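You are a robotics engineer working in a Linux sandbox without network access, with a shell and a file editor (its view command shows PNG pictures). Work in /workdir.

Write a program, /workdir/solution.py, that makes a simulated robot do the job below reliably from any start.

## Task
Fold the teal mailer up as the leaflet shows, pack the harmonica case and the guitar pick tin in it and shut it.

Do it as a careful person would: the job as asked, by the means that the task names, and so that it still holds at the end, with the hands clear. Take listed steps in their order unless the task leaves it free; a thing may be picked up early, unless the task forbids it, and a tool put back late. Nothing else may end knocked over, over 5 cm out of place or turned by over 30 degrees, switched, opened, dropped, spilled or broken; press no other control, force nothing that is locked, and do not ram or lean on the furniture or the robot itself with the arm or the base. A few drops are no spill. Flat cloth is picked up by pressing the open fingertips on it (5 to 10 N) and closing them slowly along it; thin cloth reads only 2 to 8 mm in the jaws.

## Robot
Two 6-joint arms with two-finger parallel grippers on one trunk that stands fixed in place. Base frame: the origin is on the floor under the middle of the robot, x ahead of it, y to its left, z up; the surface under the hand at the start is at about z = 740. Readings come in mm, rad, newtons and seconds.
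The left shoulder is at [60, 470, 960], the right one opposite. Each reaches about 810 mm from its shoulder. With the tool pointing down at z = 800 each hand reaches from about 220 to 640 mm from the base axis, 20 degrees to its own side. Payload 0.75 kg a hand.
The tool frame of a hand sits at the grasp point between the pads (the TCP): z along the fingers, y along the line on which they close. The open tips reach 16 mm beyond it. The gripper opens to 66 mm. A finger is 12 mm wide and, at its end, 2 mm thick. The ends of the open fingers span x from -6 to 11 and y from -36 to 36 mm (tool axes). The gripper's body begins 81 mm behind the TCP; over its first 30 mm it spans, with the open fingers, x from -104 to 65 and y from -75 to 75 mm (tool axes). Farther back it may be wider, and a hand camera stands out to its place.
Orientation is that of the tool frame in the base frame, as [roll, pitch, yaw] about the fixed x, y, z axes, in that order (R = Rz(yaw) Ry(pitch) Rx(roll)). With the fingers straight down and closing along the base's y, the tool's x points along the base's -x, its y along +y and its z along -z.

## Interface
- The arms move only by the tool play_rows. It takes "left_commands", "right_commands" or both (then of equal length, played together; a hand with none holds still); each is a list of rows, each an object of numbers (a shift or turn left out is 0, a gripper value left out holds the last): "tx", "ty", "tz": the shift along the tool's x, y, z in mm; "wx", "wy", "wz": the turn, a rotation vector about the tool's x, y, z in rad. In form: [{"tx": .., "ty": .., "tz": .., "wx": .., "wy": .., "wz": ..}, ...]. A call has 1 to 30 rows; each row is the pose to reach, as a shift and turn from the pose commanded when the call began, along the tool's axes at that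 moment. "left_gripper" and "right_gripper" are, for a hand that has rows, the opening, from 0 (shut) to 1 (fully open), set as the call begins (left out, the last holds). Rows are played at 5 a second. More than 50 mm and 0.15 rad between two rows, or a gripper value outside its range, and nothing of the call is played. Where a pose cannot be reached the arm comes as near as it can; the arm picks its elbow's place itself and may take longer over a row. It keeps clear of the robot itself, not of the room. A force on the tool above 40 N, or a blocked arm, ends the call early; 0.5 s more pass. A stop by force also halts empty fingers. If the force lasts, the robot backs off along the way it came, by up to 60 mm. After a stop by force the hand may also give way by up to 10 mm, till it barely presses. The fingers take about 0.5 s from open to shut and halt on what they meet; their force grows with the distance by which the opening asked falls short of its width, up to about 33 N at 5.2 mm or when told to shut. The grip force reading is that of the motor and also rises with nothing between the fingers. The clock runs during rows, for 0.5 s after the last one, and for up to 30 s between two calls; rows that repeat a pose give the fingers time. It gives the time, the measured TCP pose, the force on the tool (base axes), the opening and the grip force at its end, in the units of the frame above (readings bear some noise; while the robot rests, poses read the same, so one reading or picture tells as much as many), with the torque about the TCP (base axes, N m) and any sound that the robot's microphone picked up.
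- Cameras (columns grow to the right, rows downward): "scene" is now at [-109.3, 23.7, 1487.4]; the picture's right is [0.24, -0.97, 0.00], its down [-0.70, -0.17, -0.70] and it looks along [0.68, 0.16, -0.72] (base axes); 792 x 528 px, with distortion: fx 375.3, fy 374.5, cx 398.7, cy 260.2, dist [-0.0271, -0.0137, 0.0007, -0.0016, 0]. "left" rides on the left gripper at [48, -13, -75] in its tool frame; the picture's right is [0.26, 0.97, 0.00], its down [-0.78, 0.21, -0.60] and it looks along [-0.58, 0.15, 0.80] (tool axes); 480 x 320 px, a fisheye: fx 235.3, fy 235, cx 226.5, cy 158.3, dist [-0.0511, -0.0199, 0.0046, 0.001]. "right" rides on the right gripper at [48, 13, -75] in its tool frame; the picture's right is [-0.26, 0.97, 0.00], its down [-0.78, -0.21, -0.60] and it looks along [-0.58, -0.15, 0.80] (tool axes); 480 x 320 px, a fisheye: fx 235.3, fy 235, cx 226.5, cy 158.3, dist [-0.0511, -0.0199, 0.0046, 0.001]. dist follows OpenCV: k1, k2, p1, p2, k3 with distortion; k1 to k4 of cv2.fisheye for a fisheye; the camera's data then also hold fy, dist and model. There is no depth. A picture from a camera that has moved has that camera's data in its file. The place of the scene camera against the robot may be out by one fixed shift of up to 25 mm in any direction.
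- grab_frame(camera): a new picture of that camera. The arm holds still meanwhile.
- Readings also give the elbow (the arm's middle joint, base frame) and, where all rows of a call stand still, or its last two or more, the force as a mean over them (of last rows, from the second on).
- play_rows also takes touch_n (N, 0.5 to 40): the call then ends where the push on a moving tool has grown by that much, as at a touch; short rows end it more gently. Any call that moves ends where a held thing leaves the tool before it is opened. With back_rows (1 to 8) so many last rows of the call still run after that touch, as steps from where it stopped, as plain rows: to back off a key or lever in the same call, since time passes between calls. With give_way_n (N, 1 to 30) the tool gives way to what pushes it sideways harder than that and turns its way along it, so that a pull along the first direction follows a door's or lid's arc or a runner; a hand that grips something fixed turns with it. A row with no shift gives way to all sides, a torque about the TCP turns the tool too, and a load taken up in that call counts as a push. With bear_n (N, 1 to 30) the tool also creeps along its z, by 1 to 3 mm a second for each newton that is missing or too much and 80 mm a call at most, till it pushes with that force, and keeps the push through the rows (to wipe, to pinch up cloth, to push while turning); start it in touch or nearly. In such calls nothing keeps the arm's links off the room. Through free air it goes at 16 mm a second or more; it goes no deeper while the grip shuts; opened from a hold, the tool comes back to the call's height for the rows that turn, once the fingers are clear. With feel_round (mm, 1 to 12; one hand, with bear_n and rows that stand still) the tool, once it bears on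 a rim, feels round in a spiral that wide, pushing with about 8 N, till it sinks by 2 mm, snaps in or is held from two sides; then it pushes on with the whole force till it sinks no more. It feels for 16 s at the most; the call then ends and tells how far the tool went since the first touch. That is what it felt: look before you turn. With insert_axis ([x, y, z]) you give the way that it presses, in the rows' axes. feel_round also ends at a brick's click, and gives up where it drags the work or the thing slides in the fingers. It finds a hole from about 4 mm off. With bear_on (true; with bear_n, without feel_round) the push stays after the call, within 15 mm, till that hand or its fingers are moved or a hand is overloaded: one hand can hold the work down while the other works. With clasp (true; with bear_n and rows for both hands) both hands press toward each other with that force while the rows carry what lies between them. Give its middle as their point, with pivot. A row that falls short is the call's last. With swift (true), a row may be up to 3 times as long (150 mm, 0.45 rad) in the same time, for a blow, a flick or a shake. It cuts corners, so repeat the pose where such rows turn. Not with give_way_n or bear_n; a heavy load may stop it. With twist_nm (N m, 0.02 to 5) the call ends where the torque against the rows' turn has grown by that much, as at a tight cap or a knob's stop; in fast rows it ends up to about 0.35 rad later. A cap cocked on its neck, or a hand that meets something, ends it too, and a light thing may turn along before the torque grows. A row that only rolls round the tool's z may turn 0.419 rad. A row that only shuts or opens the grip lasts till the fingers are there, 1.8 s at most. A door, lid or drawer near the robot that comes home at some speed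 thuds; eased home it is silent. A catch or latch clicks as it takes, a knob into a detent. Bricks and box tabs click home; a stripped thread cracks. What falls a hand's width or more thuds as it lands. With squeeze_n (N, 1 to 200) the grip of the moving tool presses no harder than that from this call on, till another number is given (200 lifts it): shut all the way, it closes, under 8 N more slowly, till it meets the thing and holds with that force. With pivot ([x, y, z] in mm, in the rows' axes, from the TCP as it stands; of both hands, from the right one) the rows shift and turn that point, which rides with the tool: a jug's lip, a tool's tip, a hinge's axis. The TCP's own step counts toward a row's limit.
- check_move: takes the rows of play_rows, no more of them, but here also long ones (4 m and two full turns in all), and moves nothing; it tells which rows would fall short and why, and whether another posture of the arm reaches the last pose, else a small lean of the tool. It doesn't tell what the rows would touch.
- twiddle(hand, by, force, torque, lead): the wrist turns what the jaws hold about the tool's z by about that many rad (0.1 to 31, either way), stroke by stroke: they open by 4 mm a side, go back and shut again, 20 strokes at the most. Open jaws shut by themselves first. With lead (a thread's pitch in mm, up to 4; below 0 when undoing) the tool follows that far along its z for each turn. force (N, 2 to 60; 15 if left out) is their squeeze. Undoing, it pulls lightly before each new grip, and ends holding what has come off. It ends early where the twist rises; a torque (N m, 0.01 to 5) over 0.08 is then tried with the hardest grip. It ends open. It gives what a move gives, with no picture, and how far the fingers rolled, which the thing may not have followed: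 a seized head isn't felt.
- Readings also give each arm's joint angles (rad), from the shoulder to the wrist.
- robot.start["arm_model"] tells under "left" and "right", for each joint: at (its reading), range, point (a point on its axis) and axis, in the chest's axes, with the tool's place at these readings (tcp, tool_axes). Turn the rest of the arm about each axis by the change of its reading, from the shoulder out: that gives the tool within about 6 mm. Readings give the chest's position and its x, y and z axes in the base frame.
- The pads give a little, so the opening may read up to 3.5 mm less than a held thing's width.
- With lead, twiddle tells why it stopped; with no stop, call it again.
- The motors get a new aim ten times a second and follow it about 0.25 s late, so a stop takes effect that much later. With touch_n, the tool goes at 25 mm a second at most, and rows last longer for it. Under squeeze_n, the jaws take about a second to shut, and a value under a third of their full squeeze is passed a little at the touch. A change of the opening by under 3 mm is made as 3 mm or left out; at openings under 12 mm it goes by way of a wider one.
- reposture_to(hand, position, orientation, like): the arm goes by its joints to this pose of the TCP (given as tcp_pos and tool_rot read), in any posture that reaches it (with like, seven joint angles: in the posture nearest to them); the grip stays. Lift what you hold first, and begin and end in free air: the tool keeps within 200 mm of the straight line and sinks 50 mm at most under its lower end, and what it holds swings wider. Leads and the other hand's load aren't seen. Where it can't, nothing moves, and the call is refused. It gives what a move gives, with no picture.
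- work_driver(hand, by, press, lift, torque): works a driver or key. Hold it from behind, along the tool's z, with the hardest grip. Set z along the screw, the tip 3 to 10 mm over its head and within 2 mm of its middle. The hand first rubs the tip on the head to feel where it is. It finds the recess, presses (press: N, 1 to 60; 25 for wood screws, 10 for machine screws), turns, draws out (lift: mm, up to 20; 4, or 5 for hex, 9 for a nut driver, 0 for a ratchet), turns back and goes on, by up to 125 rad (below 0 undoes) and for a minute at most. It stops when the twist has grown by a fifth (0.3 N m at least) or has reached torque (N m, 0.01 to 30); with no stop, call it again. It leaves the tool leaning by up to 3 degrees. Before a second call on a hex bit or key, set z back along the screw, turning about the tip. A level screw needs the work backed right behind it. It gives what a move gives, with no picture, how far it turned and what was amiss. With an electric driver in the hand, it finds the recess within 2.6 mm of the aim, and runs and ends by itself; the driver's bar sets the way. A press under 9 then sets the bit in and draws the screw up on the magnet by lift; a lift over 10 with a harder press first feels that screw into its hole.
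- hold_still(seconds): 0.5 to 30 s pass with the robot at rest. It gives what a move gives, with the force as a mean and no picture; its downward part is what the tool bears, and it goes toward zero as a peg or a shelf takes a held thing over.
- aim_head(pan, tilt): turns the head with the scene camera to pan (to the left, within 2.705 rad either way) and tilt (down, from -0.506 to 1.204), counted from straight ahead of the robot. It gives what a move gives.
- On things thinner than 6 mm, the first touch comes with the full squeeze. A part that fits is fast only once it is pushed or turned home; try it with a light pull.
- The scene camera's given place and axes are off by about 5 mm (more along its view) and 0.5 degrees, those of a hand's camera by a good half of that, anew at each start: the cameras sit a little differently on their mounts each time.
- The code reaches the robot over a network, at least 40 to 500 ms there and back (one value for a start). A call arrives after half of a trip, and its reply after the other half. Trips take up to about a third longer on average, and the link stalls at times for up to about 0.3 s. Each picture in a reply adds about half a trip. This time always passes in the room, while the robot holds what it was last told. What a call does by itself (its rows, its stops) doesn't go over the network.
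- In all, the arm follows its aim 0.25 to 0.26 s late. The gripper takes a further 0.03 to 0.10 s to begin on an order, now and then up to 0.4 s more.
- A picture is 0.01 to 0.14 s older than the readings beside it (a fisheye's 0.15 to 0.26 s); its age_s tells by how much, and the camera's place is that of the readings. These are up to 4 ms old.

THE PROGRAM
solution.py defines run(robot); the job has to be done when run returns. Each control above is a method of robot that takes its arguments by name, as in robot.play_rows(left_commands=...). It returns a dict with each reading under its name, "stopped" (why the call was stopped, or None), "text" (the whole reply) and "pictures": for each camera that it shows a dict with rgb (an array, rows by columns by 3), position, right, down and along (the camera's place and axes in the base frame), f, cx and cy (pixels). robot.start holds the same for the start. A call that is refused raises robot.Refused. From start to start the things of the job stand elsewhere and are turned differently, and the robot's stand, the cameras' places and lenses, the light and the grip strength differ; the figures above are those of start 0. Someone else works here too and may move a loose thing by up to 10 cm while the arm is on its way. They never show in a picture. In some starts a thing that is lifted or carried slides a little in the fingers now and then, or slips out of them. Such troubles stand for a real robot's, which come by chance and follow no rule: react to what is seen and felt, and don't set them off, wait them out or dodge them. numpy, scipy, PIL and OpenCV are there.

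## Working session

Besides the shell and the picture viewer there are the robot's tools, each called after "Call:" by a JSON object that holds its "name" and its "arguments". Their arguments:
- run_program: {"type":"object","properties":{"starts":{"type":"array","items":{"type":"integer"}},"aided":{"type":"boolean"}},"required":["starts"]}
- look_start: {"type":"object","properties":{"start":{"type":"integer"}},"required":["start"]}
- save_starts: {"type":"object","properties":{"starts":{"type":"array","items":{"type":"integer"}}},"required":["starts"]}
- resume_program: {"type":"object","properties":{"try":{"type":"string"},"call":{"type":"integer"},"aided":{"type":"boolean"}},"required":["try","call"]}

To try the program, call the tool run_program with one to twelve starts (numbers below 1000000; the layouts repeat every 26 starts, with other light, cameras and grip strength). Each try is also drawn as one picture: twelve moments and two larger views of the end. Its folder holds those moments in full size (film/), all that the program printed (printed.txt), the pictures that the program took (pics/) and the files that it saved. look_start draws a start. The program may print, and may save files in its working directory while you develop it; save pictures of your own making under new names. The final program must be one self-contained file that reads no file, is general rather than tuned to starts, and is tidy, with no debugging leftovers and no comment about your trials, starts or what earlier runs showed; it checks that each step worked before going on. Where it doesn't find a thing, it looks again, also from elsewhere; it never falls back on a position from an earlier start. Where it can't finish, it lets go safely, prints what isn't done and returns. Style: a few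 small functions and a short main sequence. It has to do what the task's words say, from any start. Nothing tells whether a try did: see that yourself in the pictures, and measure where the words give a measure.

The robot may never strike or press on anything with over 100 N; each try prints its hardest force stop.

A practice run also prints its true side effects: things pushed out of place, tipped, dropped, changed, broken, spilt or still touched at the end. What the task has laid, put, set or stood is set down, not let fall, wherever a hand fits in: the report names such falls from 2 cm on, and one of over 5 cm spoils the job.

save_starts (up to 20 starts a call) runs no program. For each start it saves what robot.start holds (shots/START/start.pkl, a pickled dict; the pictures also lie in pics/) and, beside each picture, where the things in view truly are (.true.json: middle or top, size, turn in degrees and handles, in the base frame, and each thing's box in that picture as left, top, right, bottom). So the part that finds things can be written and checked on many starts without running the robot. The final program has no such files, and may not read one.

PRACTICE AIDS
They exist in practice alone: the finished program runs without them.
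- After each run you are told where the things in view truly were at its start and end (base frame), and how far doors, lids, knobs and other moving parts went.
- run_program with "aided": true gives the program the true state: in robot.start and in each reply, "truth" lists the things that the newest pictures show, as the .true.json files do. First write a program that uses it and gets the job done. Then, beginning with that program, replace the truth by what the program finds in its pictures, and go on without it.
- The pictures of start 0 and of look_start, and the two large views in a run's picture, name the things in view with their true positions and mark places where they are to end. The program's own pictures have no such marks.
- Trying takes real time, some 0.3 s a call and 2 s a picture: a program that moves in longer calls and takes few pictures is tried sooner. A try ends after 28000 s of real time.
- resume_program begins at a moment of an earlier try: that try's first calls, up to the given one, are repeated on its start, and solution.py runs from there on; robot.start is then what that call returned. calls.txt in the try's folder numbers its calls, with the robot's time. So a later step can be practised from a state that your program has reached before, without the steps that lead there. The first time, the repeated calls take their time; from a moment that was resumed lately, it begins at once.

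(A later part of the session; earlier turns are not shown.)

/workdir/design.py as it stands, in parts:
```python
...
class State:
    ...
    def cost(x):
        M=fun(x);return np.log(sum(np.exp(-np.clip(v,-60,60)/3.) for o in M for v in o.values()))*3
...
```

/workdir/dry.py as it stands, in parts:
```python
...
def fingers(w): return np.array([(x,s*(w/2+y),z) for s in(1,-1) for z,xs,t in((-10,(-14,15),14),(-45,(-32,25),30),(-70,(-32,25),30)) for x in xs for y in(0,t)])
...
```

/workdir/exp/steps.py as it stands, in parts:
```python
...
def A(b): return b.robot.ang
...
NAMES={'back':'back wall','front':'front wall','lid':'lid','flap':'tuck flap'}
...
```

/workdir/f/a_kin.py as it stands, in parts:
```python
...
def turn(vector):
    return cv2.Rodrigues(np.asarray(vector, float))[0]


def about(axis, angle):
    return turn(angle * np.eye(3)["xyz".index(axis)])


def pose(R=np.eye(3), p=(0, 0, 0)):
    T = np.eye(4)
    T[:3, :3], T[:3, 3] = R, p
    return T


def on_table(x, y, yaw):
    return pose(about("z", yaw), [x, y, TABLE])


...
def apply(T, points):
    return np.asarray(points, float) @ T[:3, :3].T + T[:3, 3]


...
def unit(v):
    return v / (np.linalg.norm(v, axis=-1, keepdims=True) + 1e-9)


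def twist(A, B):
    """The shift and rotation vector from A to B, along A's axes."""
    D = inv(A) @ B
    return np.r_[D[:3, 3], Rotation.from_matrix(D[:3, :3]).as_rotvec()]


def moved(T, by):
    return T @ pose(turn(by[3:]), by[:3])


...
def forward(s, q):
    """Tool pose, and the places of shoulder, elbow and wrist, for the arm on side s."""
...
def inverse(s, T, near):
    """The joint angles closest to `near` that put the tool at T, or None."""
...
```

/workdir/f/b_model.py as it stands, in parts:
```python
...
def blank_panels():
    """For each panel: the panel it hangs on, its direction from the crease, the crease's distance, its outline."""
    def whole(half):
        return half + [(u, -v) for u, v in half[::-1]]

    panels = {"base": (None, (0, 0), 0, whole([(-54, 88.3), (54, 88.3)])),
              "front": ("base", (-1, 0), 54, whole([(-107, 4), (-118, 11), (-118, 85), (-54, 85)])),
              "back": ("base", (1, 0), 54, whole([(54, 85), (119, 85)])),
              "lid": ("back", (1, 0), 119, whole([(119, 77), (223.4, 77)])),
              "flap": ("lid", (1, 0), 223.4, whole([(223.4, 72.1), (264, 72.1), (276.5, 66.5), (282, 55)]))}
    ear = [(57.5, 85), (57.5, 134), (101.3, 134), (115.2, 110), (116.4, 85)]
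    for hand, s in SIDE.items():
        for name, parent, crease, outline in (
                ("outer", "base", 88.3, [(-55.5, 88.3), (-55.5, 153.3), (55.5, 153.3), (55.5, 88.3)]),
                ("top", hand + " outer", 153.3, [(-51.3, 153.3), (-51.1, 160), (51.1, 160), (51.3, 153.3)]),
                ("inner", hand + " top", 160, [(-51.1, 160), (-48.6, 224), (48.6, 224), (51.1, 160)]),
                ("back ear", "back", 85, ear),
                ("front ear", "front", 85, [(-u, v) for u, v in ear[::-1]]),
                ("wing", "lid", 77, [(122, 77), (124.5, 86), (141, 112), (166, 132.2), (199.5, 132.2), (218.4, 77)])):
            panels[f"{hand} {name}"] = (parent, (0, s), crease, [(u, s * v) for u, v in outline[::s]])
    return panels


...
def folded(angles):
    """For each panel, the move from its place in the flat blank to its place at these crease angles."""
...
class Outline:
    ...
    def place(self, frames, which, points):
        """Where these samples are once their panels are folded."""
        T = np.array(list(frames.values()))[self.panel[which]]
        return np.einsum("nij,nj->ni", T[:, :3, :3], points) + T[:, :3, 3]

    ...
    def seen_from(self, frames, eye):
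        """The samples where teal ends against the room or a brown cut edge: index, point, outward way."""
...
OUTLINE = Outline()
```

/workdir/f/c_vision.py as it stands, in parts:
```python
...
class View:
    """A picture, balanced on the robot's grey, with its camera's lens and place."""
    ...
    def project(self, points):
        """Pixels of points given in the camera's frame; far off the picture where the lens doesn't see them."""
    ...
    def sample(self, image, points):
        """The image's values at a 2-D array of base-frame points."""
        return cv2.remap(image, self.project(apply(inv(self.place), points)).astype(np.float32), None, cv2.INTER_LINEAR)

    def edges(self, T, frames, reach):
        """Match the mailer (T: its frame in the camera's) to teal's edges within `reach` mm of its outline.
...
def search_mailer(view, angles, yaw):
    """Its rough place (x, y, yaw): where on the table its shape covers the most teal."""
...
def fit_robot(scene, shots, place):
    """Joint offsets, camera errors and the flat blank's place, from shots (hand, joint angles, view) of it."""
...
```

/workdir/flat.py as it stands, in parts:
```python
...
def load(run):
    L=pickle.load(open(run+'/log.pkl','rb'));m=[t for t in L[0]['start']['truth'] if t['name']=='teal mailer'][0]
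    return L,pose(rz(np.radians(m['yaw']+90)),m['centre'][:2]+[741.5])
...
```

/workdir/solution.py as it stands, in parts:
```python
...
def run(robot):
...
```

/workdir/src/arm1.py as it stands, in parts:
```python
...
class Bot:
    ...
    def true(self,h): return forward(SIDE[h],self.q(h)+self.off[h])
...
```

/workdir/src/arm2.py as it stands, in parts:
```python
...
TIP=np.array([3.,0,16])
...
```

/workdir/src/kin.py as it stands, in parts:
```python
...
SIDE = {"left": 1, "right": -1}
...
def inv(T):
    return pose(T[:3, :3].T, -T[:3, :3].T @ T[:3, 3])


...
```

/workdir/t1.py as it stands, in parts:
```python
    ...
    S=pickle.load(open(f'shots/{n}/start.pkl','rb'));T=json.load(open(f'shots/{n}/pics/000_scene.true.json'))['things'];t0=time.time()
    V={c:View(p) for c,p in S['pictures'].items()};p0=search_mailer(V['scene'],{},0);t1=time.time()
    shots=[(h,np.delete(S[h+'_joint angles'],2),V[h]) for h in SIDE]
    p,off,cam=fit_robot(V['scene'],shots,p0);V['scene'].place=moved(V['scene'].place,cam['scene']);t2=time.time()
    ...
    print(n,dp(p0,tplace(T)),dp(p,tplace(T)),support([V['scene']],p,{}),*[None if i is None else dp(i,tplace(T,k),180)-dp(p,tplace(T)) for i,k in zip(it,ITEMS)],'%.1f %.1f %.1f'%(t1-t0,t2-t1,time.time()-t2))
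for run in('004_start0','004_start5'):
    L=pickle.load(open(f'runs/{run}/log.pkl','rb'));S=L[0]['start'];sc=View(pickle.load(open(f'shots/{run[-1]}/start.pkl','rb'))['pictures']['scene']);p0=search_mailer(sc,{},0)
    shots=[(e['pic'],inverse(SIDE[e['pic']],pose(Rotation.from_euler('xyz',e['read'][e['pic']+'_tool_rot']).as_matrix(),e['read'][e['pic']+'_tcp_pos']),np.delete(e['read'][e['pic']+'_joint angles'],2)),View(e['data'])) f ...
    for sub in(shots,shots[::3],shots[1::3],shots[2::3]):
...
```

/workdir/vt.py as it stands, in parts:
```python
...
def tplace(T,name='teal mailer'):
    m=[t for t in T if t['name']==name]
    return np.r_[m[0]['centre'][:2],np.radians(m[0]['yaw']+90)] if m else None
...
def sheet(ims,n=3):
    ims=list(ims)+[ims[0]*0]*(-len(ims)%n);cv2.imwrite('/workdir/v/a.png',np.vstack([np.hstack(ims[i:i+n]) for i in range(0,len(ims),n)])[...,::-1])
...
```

```bash
cd /workdir
cat > t2.py <<'E'
from vt import *
JOINT_RANGE*=1.1
rad=np.radians
def tool(lu=0,lv=0,spin=0): return turn(rad([-lv,lu,0]))@about('z',rad(spin))@np.diag([-1.,1,-1])
def at(B,s,p,R): M=np.diag([1,s,1,1]);return B@M@pose(R,np.array(p,float)-R@TIP)@M
WORK=[([0,100,0],tool(0,8)),([0,224,0],tool(0,50)),([-54,90,25],tool(0,63,90)),([0,85,40],tool(-8,12)),([0,70,120],tool(0,80))]
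res={}
for run in('004_start0','004_start5'):
    L=pickle.load(open(f'runs/{run}/log.pkl','rb'));S=L[0]['start'];sc=View(pickle.load(open(f'shots/{run[-1]}/start.pkl','rb'))['pictures']['scene']);p0=search_mailer(sc,{},0);print(S['chest position'],S['chest axes'])
    shots=[(e['pic'],inverse(SIDE[e['pic']],pose(Rotation.from_euler('xyz',e['read'][e['pic']+'_tool_rot']).as_matrix(),e['read'][e['pic']+'_tcp_pos']),np.delete(e['read'][e['pic']+'_joint angles'],2)),View(e['data'])) for e in L if e.get('pic') in SIDE]
    P,OFF,CAM=fit_robot(sc,shots,p0)
    for sub in(shots[::3],shots[1::3],shots[2::3],shots[::5]):
        p,off,cam=fit_robot(sc,sub,p0)
        for h,s in SIDE.items(): print(h[0],*[apply(inv(on_table(*P))@forward(s,inverse(s,at(on_table(*p),s,x,R),EASY_WRIST)-off[h]+OFF[h])[0],TIP)*[1,s,1]-x for x,R in WORK])
    rs=[]
    for h,q,v in shots:
        C=moved(forward(SIDE[h],q+OFF[h])[0]@inv(forward(SIDE[h],q)[0])@v.place,CAM[h]);T=inv(C)@on_table(*P);w,pt,px,n,_=v.edges(T,folded({}),3)
        a=v.project(apply(T,pt));sc_=((v.project(apply(T,pt+OUTLINE.outward[w]))-a)*n).sum(1);e=((px-a)*n).sum(1);rs.append(np.median(np.abs(e)))
        for i,x,k in zip(w,e,sc_):
            if k>.6: res.setdefault((NAMES[OUTLINE.panel[i]].replace('left ','').replace('right ',''),round(OUTLINE.outward[i,0],2),abs(round(OUTLINE.outward[i,1],2))),[]).append(x/k)
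    print(np.round(rs,1))
for k,v in sorted(res.items()): print(k[0],k[1],k[2],len(v),np.percentile(v,[25,50,75]))
E
python3 t2.py
```

```text
[-0.0, -0.1, 960.1] [[1.0, -0.0002, 0.0], [0.0002, 1.0, 0.0], [0.0, 0.0, 1.0]]
l [-0.1  0.  -0.2] [ 0.2  0.5 -0.3] [-0.2  0.2 -0.3] [-0.1 -0.  -0.1] [-0.2  0.3 -0.2]
r [-0.1 -0.   0.5] [-0.5 -0.4  0.5] [-0.2 -0.2  0.6] [-0.1  0.   0.4] [-0.2 -0.2  0.5]
l [-0.   0.2  0.2] [-0.1  0.1  0.2] [-0.   0.2  0.2] [-0.   0.2  0.1] [-0.   0.2  0.2]
r [-0.4  0.2  0.4] [-0.5  0.   0.4] [-0.5  0.1  0.5] [-0.4  0.3  0.3] [-0.6  0.1  0.4]
l [-0.  -0.3 -0.5] [-0.3 -0.5 -0.4] [-0.3 -0.5 -0.4] [ 0.  -0.3 -0.5] [-0.2 -0.5 -0.5]
r [ 0.3  0.1 -0.1] [ 0.4  0.3 -0.1] [ 0.3  0.3 -0.1] [ 0.2  0.1 -0. ] [ 0.3  0.2 -0.1]
l [-0.1  0.5 -0.3] [ 0.1  0.6 -0.3] [-0.2  1.  -0.5] [-0.1  0.5 -0.3] [-0.2  0.6 -0.6]
r [-0.9 -0.1  0.3] [-1.4 -1.1  0.6] [-1.1 -0.7  0.6] [-0.8 -0.   0.2] [-1.1 -0.8  0.5]
[0.6 0.4 0.3 0.5 0.3 0.5 0.3 0.3 0.5 0.3 0.2 0.4 0.3 0.3 0.4 0.3 0.3 0.3 0.4 0.4 0.4 0.2 0.3 0.4 0.3 0.3 0.3 0.3 0.3 0.3 0.3 0.3 0.2 0.4 0.3 0.3 0.3 0.3 0.3 0.3 0.4 0.2 0.4 0.4]
[0.2, 0.1, 960.0] [[1.0, 0.0, 0.0], [0.0, 1.0, 0.0], [0.0, 0.0, 1.0]]
l [0.3 0.6 0.5] [0.5 0.7 0.4] [0.6 0.7 0.4] [0.3 0.7 0.4] [0.6 0.8 0.5]
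r [ 0.2 -0.3 -0.6] [ 0.2 -0.5 -0.4] [ 0.3 -0.4 -0.5] [ 0.2 -0.3 -0.6] [ 0.4 -0.4 -0.5]
l [ 0.2 -0.4 -0.3] [ 0.3 -0.3 -0.2] [ 0.2 -0.4 -0.2] [ 0.2 -0.4 -0.2] [ 0.2 -0.4 -0.2]
r [-0.2  0.   0.2] [-0.6  0.3 -0.1] [-0.6  0.2 -0.1] [-0.2 -0.   0.3] [-0.6  0.1 -0.1]
l [ 0.2 -0.1 -0.2] [ 0.1 -0.3 -0.1] [-0.  -0.  -0.2] [ 0.2 -0.1 -0.2] [-0.  -0.3 -0.3]
r [-0.3  0.4  1. ] [-0.7  0.3  0.8] [-0.6  0.6  0.7] [-0.4  0.5  0.9] [-0.6  0.4  0.7]
l [0.1 0.3 0.1] [0.5 0.2 0.2] [-0.   0.3  0.3] [0.  0.3 0.2] [-0.2  0.2  0.3]
r [-0.4 -0.4 -0.1] [-0.6 -0.9  0.2] [-0.2 -0.8  0.2] [-0.4 -0.3 -0.2] [-0.2 -0.7  0.2]
[0.4 0.4 0.4 0.3 0.5 0.3 0.3 0.5 0.3 0.3 0.3 0.2 0.3 0.4 0.3 0.3 0.3 0.5 0.2 0.3 0.3 0.3 0.4 0.3 0.3 0.3 0.3 0.3 0.5 0.3 0.2 0.4 0.2 0.2 0.2 0.3 0.3 0.3 0.3 0.4 0.2 0.3 0.3 0.3]
back -0.0 1.0 25 [0.9 1.1 2.4]
back ear -0.0 1.0 470 [0.2 0.5 0.7]
back ear 0.87 0.5 285 [0.  0.3 0.5]
back ear 1.0 0.05 414 [0.1 0.4 0.7]
flap -0.0 1.0 354 [-0.4 -0.1  0.2]
flap 0.41 0.91 49 [-0.4 -0.1  0.1]
flap 0.9 0.43 5 [-0.2  0.   0.2]
flap 1.0 0.0 2 [0.3 0.4 0.5]
front -1.0 0.0 305 [-0.   0.2  0.4]
front -0.54 0.84 95 [-1.1 -0.6 -0.2]
front -0.0 1.0 6 [1.  1.2 1.8]
front ear -1.0 0.05 81 [-0.7 -0.4 -0. ]
front ear -0.87 0.5 65 [-0.8 -0.5 -0.2]
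front ear -0.0 1.0 236 [-0.1  0.3  0.6]
inner -1.0 0.04 350 [-1.  -0.8 -0.4]
inner -0.0 1.0 246 [-1.2 -0.8  0.3]
inner 1.0 0.04 640 [-0.6 -0.3  0. ]
lid -0.0 1.0 113 [0.1 0.6 2.3]
lid 1.0 0.0 21 [0.7 0.7 0.9]
outer -1.0 0.0 150 [-1.  -0.7 -0.3]
outer -0.0 1.0 84 [0.2 0.4 0.7]
outer 1.0 0.0 260 [-0.4 -0.1  0.2]
top -1.0 0.03 52 [-0.9 -0.5 -0.3]
top -0.0 1.0 1 [3. 3. 3.]
top 1.0 0.03 77 [-0.2  0.   0.4]
wing -0.96 0.27 7 [-0.7 -0.5  0.1]
wing -0.84 0.54 550 [1.  1.5 1.9]
wing -0.63 0.78 427 [0.2 0.5 0.9]
wing -0.0 1.0 243 [0.  0.3 0.6]
wing 0.95 0.32 177 [-1.1 -0.9 -0.7]
```

```bash
cd /workdir && python3 - <<'E'
s=open('f/b_model.py').read()
s=s.replace("[(-51.3, 153.3), (-51.1, 160), (51.1, 160), (51.3, 153.3)]","[(-51, 153.3), (-50.7, 160), (50.7, 160), (51, 153.3)]").replace("[(-51.1, 160), (-48.6, 224), (48.6, 224), (51.1, 160)]","[(-50.7, 160), (-48, 223.2), (48, 223.2), (50.7, 160)]")
s=s.replace("[(122, 77), (124.5, 86), (141, 112), (166, 132.2), (199.5, 132.2), (218.4, 77)]","[(122, 77), (123.3, 86.7), (140, 112.7), (166, 132.4), (198.7, 132.4), (217.5, 77)]").replace("55.5","55.2")
open('f/b_model.py','w').write(s)
E
cat > t3.py <<'E'
from vt import *
import dry
rad=np.radians;rng=np.random.default_rng(1)
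def tool(lu=0,lv=0,spin=0): return turn(rad([-lv,lu,0]))@about('z',rad(spin))@np.diag([-1.,1,-1])
def at(B,p,R): return B@pose(R,np.array(p,float)-R@TIP)
S=pickle.load(open('shots/0/start.pkl','rb'));V=View(S['pictures']['left']);mount=inv(forward(1,np.delete(S['left_joint angles'],2))[0])@V.place
free=cv2.erode((V.maps[...,2]+(V.maps[...,1]>.4)>0).astype(np.uint8),np.ones((9,9)))
LAY=[tplace(json.load(open(f'shots/{n}/pics/000_scene.true.json'))['things']) for n in(0,1,15,22,4,17)]
WORK=[([0,100,0],tool(0,8)),([0,224,0],tool(0,50)),([-54,90,25],tool(0,63,90)),([0,85,40],tool(-8,12)),([0,70,120],tool(0,80))]
sig=np.array([5,5,.01]+[.008]*3+[.025]*3+[2.5]*3+[.004]*3)
def jac(f,n,s): f0=f(np.zeros(n));return np.stack([(f(e*s*.01)-f0)/.01 for e in np.eye(n)],1)
def info(c):
    T=at(on_table(0,0,0),c[:3],tool(*c[3:]));q=inverse(1,T,EASY_WRIST)
    if q is None or np.minimum(q-JOINT_RANGE[0],JOINT_RANGE[1]-q).min()<.35 or q[2]<.8 or abs(q[4])<.25: return
    P=apply(T,np.vstack([dry.BODY,dry.fingers(66)]))
    if P[:,0].max()>500 or P[:,1].min()<-60 or P[:,2].min()<815 or (P[P[:,0]<250,2]<910).any(): return
    out=[]
    for p in LAY:
        X=inv(T@mount)@on_table(*p);w,pt,aw=OUTLINE.seen_from(folded({}),inv(X)[:3,3]);px=V.project(apply(X,pt));ok=cv2.remap(free,px[None].astype(np.float32),None,0)[0]>0
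        if ok.sum()<15: out.append(np.zeros((15,15)));continue
        pt=pt[ok];t=unit(V.project(apply(X,pt+np.cross(OUTLINE.outward[w[ok]],[0,0,1])))-px[ok])@[[0,1],[-1,0]]
        s6=np.array([.4]*3+[.0015]*3);A=jac(lambda d:(V.project(apply(inv(moved(inv(X),d)),pt))*t).sum(1),6,s6)/1.5
        W=np.linalg.inv(np.linalg.inv(A.T@A+1e-6*np.eye(6))+np.eye(6))
        G=jac(lambda x:twist(inv(X),inv(on_table(*(p+x[:3])))@moved(forward(1,q+x[3:9])[0]@mount,x[9:]))/s6,15,sig);out.append(G.T@W@G)
    return np.array(out),q
H=[]
for p in LAY:
    B=on_table(400,0,0);qs=[inverse(1,at(B,x,R),EASY_WRIST) for x,R in WORK]
    H.append(jac(lambda x:np.concatenate([apply(inv(on_table(*(p+x[:3])))@forward(1,q+x[3:9])[0],TIP) for q in qs]),15,sig))
H=np.array(H);cost=lambda I:np.sqrt(np.einsum('lij,ljk,lik->l',H,np.linalg.inv(I+np.eye(15)),H)/5)
C=[(330,220,140,-10,45,-10)];I=[info(C[0])]
while len(C)<900:
    c=tuple(int(10*round(rng.uniform(a,b)/10)) for a,b in((220,440),(20,300),(80,220),(-40,30),(-30,75),(-120,120)));i=info(c)
    if i: C.append(c);I.append(i)
Q=[i[1] for i in I];I=np.array([i[0] for i in I])
for n in(5,6,7):
    ch=list(range(n))
    for it in range(3):
        for k in range(1,n): R=I[ch].sum(0)-I[ch[k]];ch[k]=int(np.argmin([(cost(R+i)**2).mean() for i in I]))
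    import itertools
    ch=[0]+list(min(itertools.permutations(ch[1:]),key=lambda o:sum(np.abs(Q[a]-Q[b]).max()**2 for a,b in zip((0,)+o,o+(0,)))))
    print(n,cost(I[ch].sum(0)).round(2).tolist())
    for k in ch: print('   ',C[k],Q[k])
E
python3 t3.py
```

```text
5 [0.72, 0.74, 0.73, 0.88, 0.74, 0.86]
    (330, 220, 140, -10, 45, -10) [ 0.4  0.   2.4  1.3  0.7 -0.9]
    (410, 90, 130, -10, -20, -120) [ 1.   0.8  1.  -0.3  1.6 -1.1]
    (320, 100, 130, 30, 70, -100) [ 0.5  0.6  1.9 -1.6 -1.3  0.8]
    (300, 80, 140, -30, -10, 10) [ 1.3  0.4  1.6 -0.6  1.2  1.7]
    (380, 210, 140, 10, 70, 80) [0.2 0.5 2.1 1.4 1.3 0.6]
6 [0.66, 0.65, 0.64, 0.79, 0.64, 0.76]
    (330, 220, 140, -10, 45, -10) [ 0.4  0.   2.4  1.3  0.7 -0.9]
    (410, 90, 130, -10, -20, -120) [ 1.   0.8  1.  -0.3  1.6 -1.1]
    (380, 260, 140, -40, -10, -110) [ 0.9  0.1  2.2 -1.   0.8 -0.2]
    (320, 100, 130, 30, 70, -100) [ 0.5  0.6  1.9 -1.6 -1.3  0.8]
    (340, 80, 90, 0, -10, 50) [ 1.   0.7  1.3 -0.1  1.3  1.9]
    (380, 210, 140, 10, 70, 80) [0.2 0.5 2.1 1.4 1.3 0.6]
7 [0.59, 0.6, 0.59, 0.72, 0.6, 0.71]
    (330, 220, 140, -10, 45, -10) [ 0.4  0.   2.4  1.3  0.7 -0.9]
    (410, 90, 130, -10, -20, -120) [ 1.   0.8  1.  -0.3  1.6 -1.1]
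    (380, 280, 80, 0, -20, -120) [ 0.7  0.4  1.8 -0.3  1.1 -1.2]
    (320, 100, 130, 30, 70, -100) [ 0.5  0.6  1.9 -1.6 -1.3  0.8]
    (300, 80, 140, -30, -10, 10) [ 1.3  0.4  1.6 -0.6  1.2  1.7]
    (380, 210, 140, 10, 70, 80) [0.2 0.5 2.1 1.4 1.3 0.6]
    (410, 50, 150, 0, 70, 80) [0.6 0.6 1.8 1.7 0.9 0.6]
```

```bash
cd /workdir && sed -i 's/or abs(q\[4\])<.25: return/or q[4]<.25 or abs(q[3])>1.5 or apply(T,[0,0,-200])[2]<975: return/; s/for n in(5,6,7)/for n in(6,)/' t3.py && python3 t3.py; cat >> f/c_vision.py <<'E'
def free_depth(view):
    """How far ahead the table is clear in the middle, up to the white leaflet."""
    ahead = np.arange(480, 800, 4)
    rgb = view.sample(view.rgb, np.dstack(np.meshgrid(ahead, np.arange(-90, 91, 6), TABLE)))
    white = (rgb.max(-1) < 1.25 * rgb.min(-1)) & (rgb.min(-1) > np.median(rgb[:, :20, 1]))
    return min(ahead[white.sum(0) > 4], default=ahead[-1])


E
cat > t4.py <<'E'
from vt import *
ims=[]
for n in range(26):
    S=pickle.load(open(f'shots/{n}/start.pkl','rb'));V={c:View(p) for c,p in S['pictures'].items()};v=V['scene']
    p,off,cam=fit_robot(v,[(h,np.delete(S[h+'_joint angles'],2),V[h]) for h in SIDE],search_mailer(v,{},0));v.place=moved(v.place,cam['scene'])
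    print(n,free_depth(v),S['head pan, tilt'],v.place[:3,3].round(),end=' | ')
    if n in(1,2,10,18,22,23):
        im=v.sample(v.lens['rgb'],np.dstack(np.meshgrid(np.arange(800,100,-2),np.arange(600,-600,-2),TABLE)).transpose(1,0,2)).copy();d=(800-free_depth(v))//2;im[d,250:350]=(255,0,0);im[(800-410)//2,280:320]=255;ims.append(im)
sheet(ims,2)
E
python3 t4.py
```

```text
6 [0.69, 0.68, 0.74, 0.77, 0.74, 0.8]
    (330, 220, 140, -10, 45, -10) [ 0.4  0.   2.4  1.3  0.7 -0.9]
    (340, 240, 90, 30, 30, -80) [ 0.3  0.5  1.9  0.7  1.3 -1.4]
    (340, 90, 130, -10, -20, -120) [ 1.1  0.7  1.2 -0.3  1.5 -0.9]
    (380, 300, 160, -20, 50, 120) [0.  0.  2.4 1.4 0.8 1. ]
    (350, 30, 190, 30, 70, 80) [0.6 0.6 1.7 1.5 1.3 1.1]
    (420, 50, 110, -40, -10, 10) [ 1.1  0.7  1.3 -0.8  1.1  1.7]
0 704 [0.237, 0.799] [-108.   23. 1483.] | 1 612 [-0.124, 1.166] [-140.   -6. 1439.] | 2 668 [0.007, 0.836] [-101.   -0. 1473.] | 3 668 [-0.162, 0.883] [-113.  -23. 1468.] | 4 480 [0.339, 1.084] [-139.   31. 1446.] | 5 660 [0.094, 0.929] [-110.    6. 1458.] | 6 732 [0.246, 0.944] [-118.   24. 1452.] | 7 660 [0.377, 1.15] [-141.   30. 1444.] | 8 676 [0.18, 1.04] [-128.    9. 1457.] | 9 660 [0.253, 1.112] [-136.   22. 1452.] | 10 640 [-0.035, 1.105] [-127.   -5. 1443.] | 11 700 [0.084, 0.955] [-126.    6. 1470.] | 12 676 [0.035, 1.061] [-132.   -3. 1466.] | 13 660 [0.138, 1.035] [-121.   23. 1450.] | 14 688 [0.192, 1.154] [-138.   12. 1434.] | 15 712 [-0.119, 0.876] [-114.  -12. 1465.] | 16 688 [0.325, 0.935] [-117.   27. 1457.] | 17 700 [-0.101, 0.937] [-117.   -6. 1467.] | 18 636 [-0.016, 1.004] [-119.   -2. 1455.] | 19 712 [0.131, 0.979] [-119.    8. 1452.] | 20 700 [0.079, 0.908] [-109.    3. 1458.] | 21 712 [0.314, 1.08] [-139.   13. 1452.] | 22 648 [-0.267, 1.127] [-136.  -20. 1439.] | 23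 796 [0.36, 0.89] [-124.   40. 1466.] | 24 628 [0.079, 0.876] [-111.    9. 1465.] | 25 664 [0.002, 1.114] [-134.   14. 1447.] | 
```

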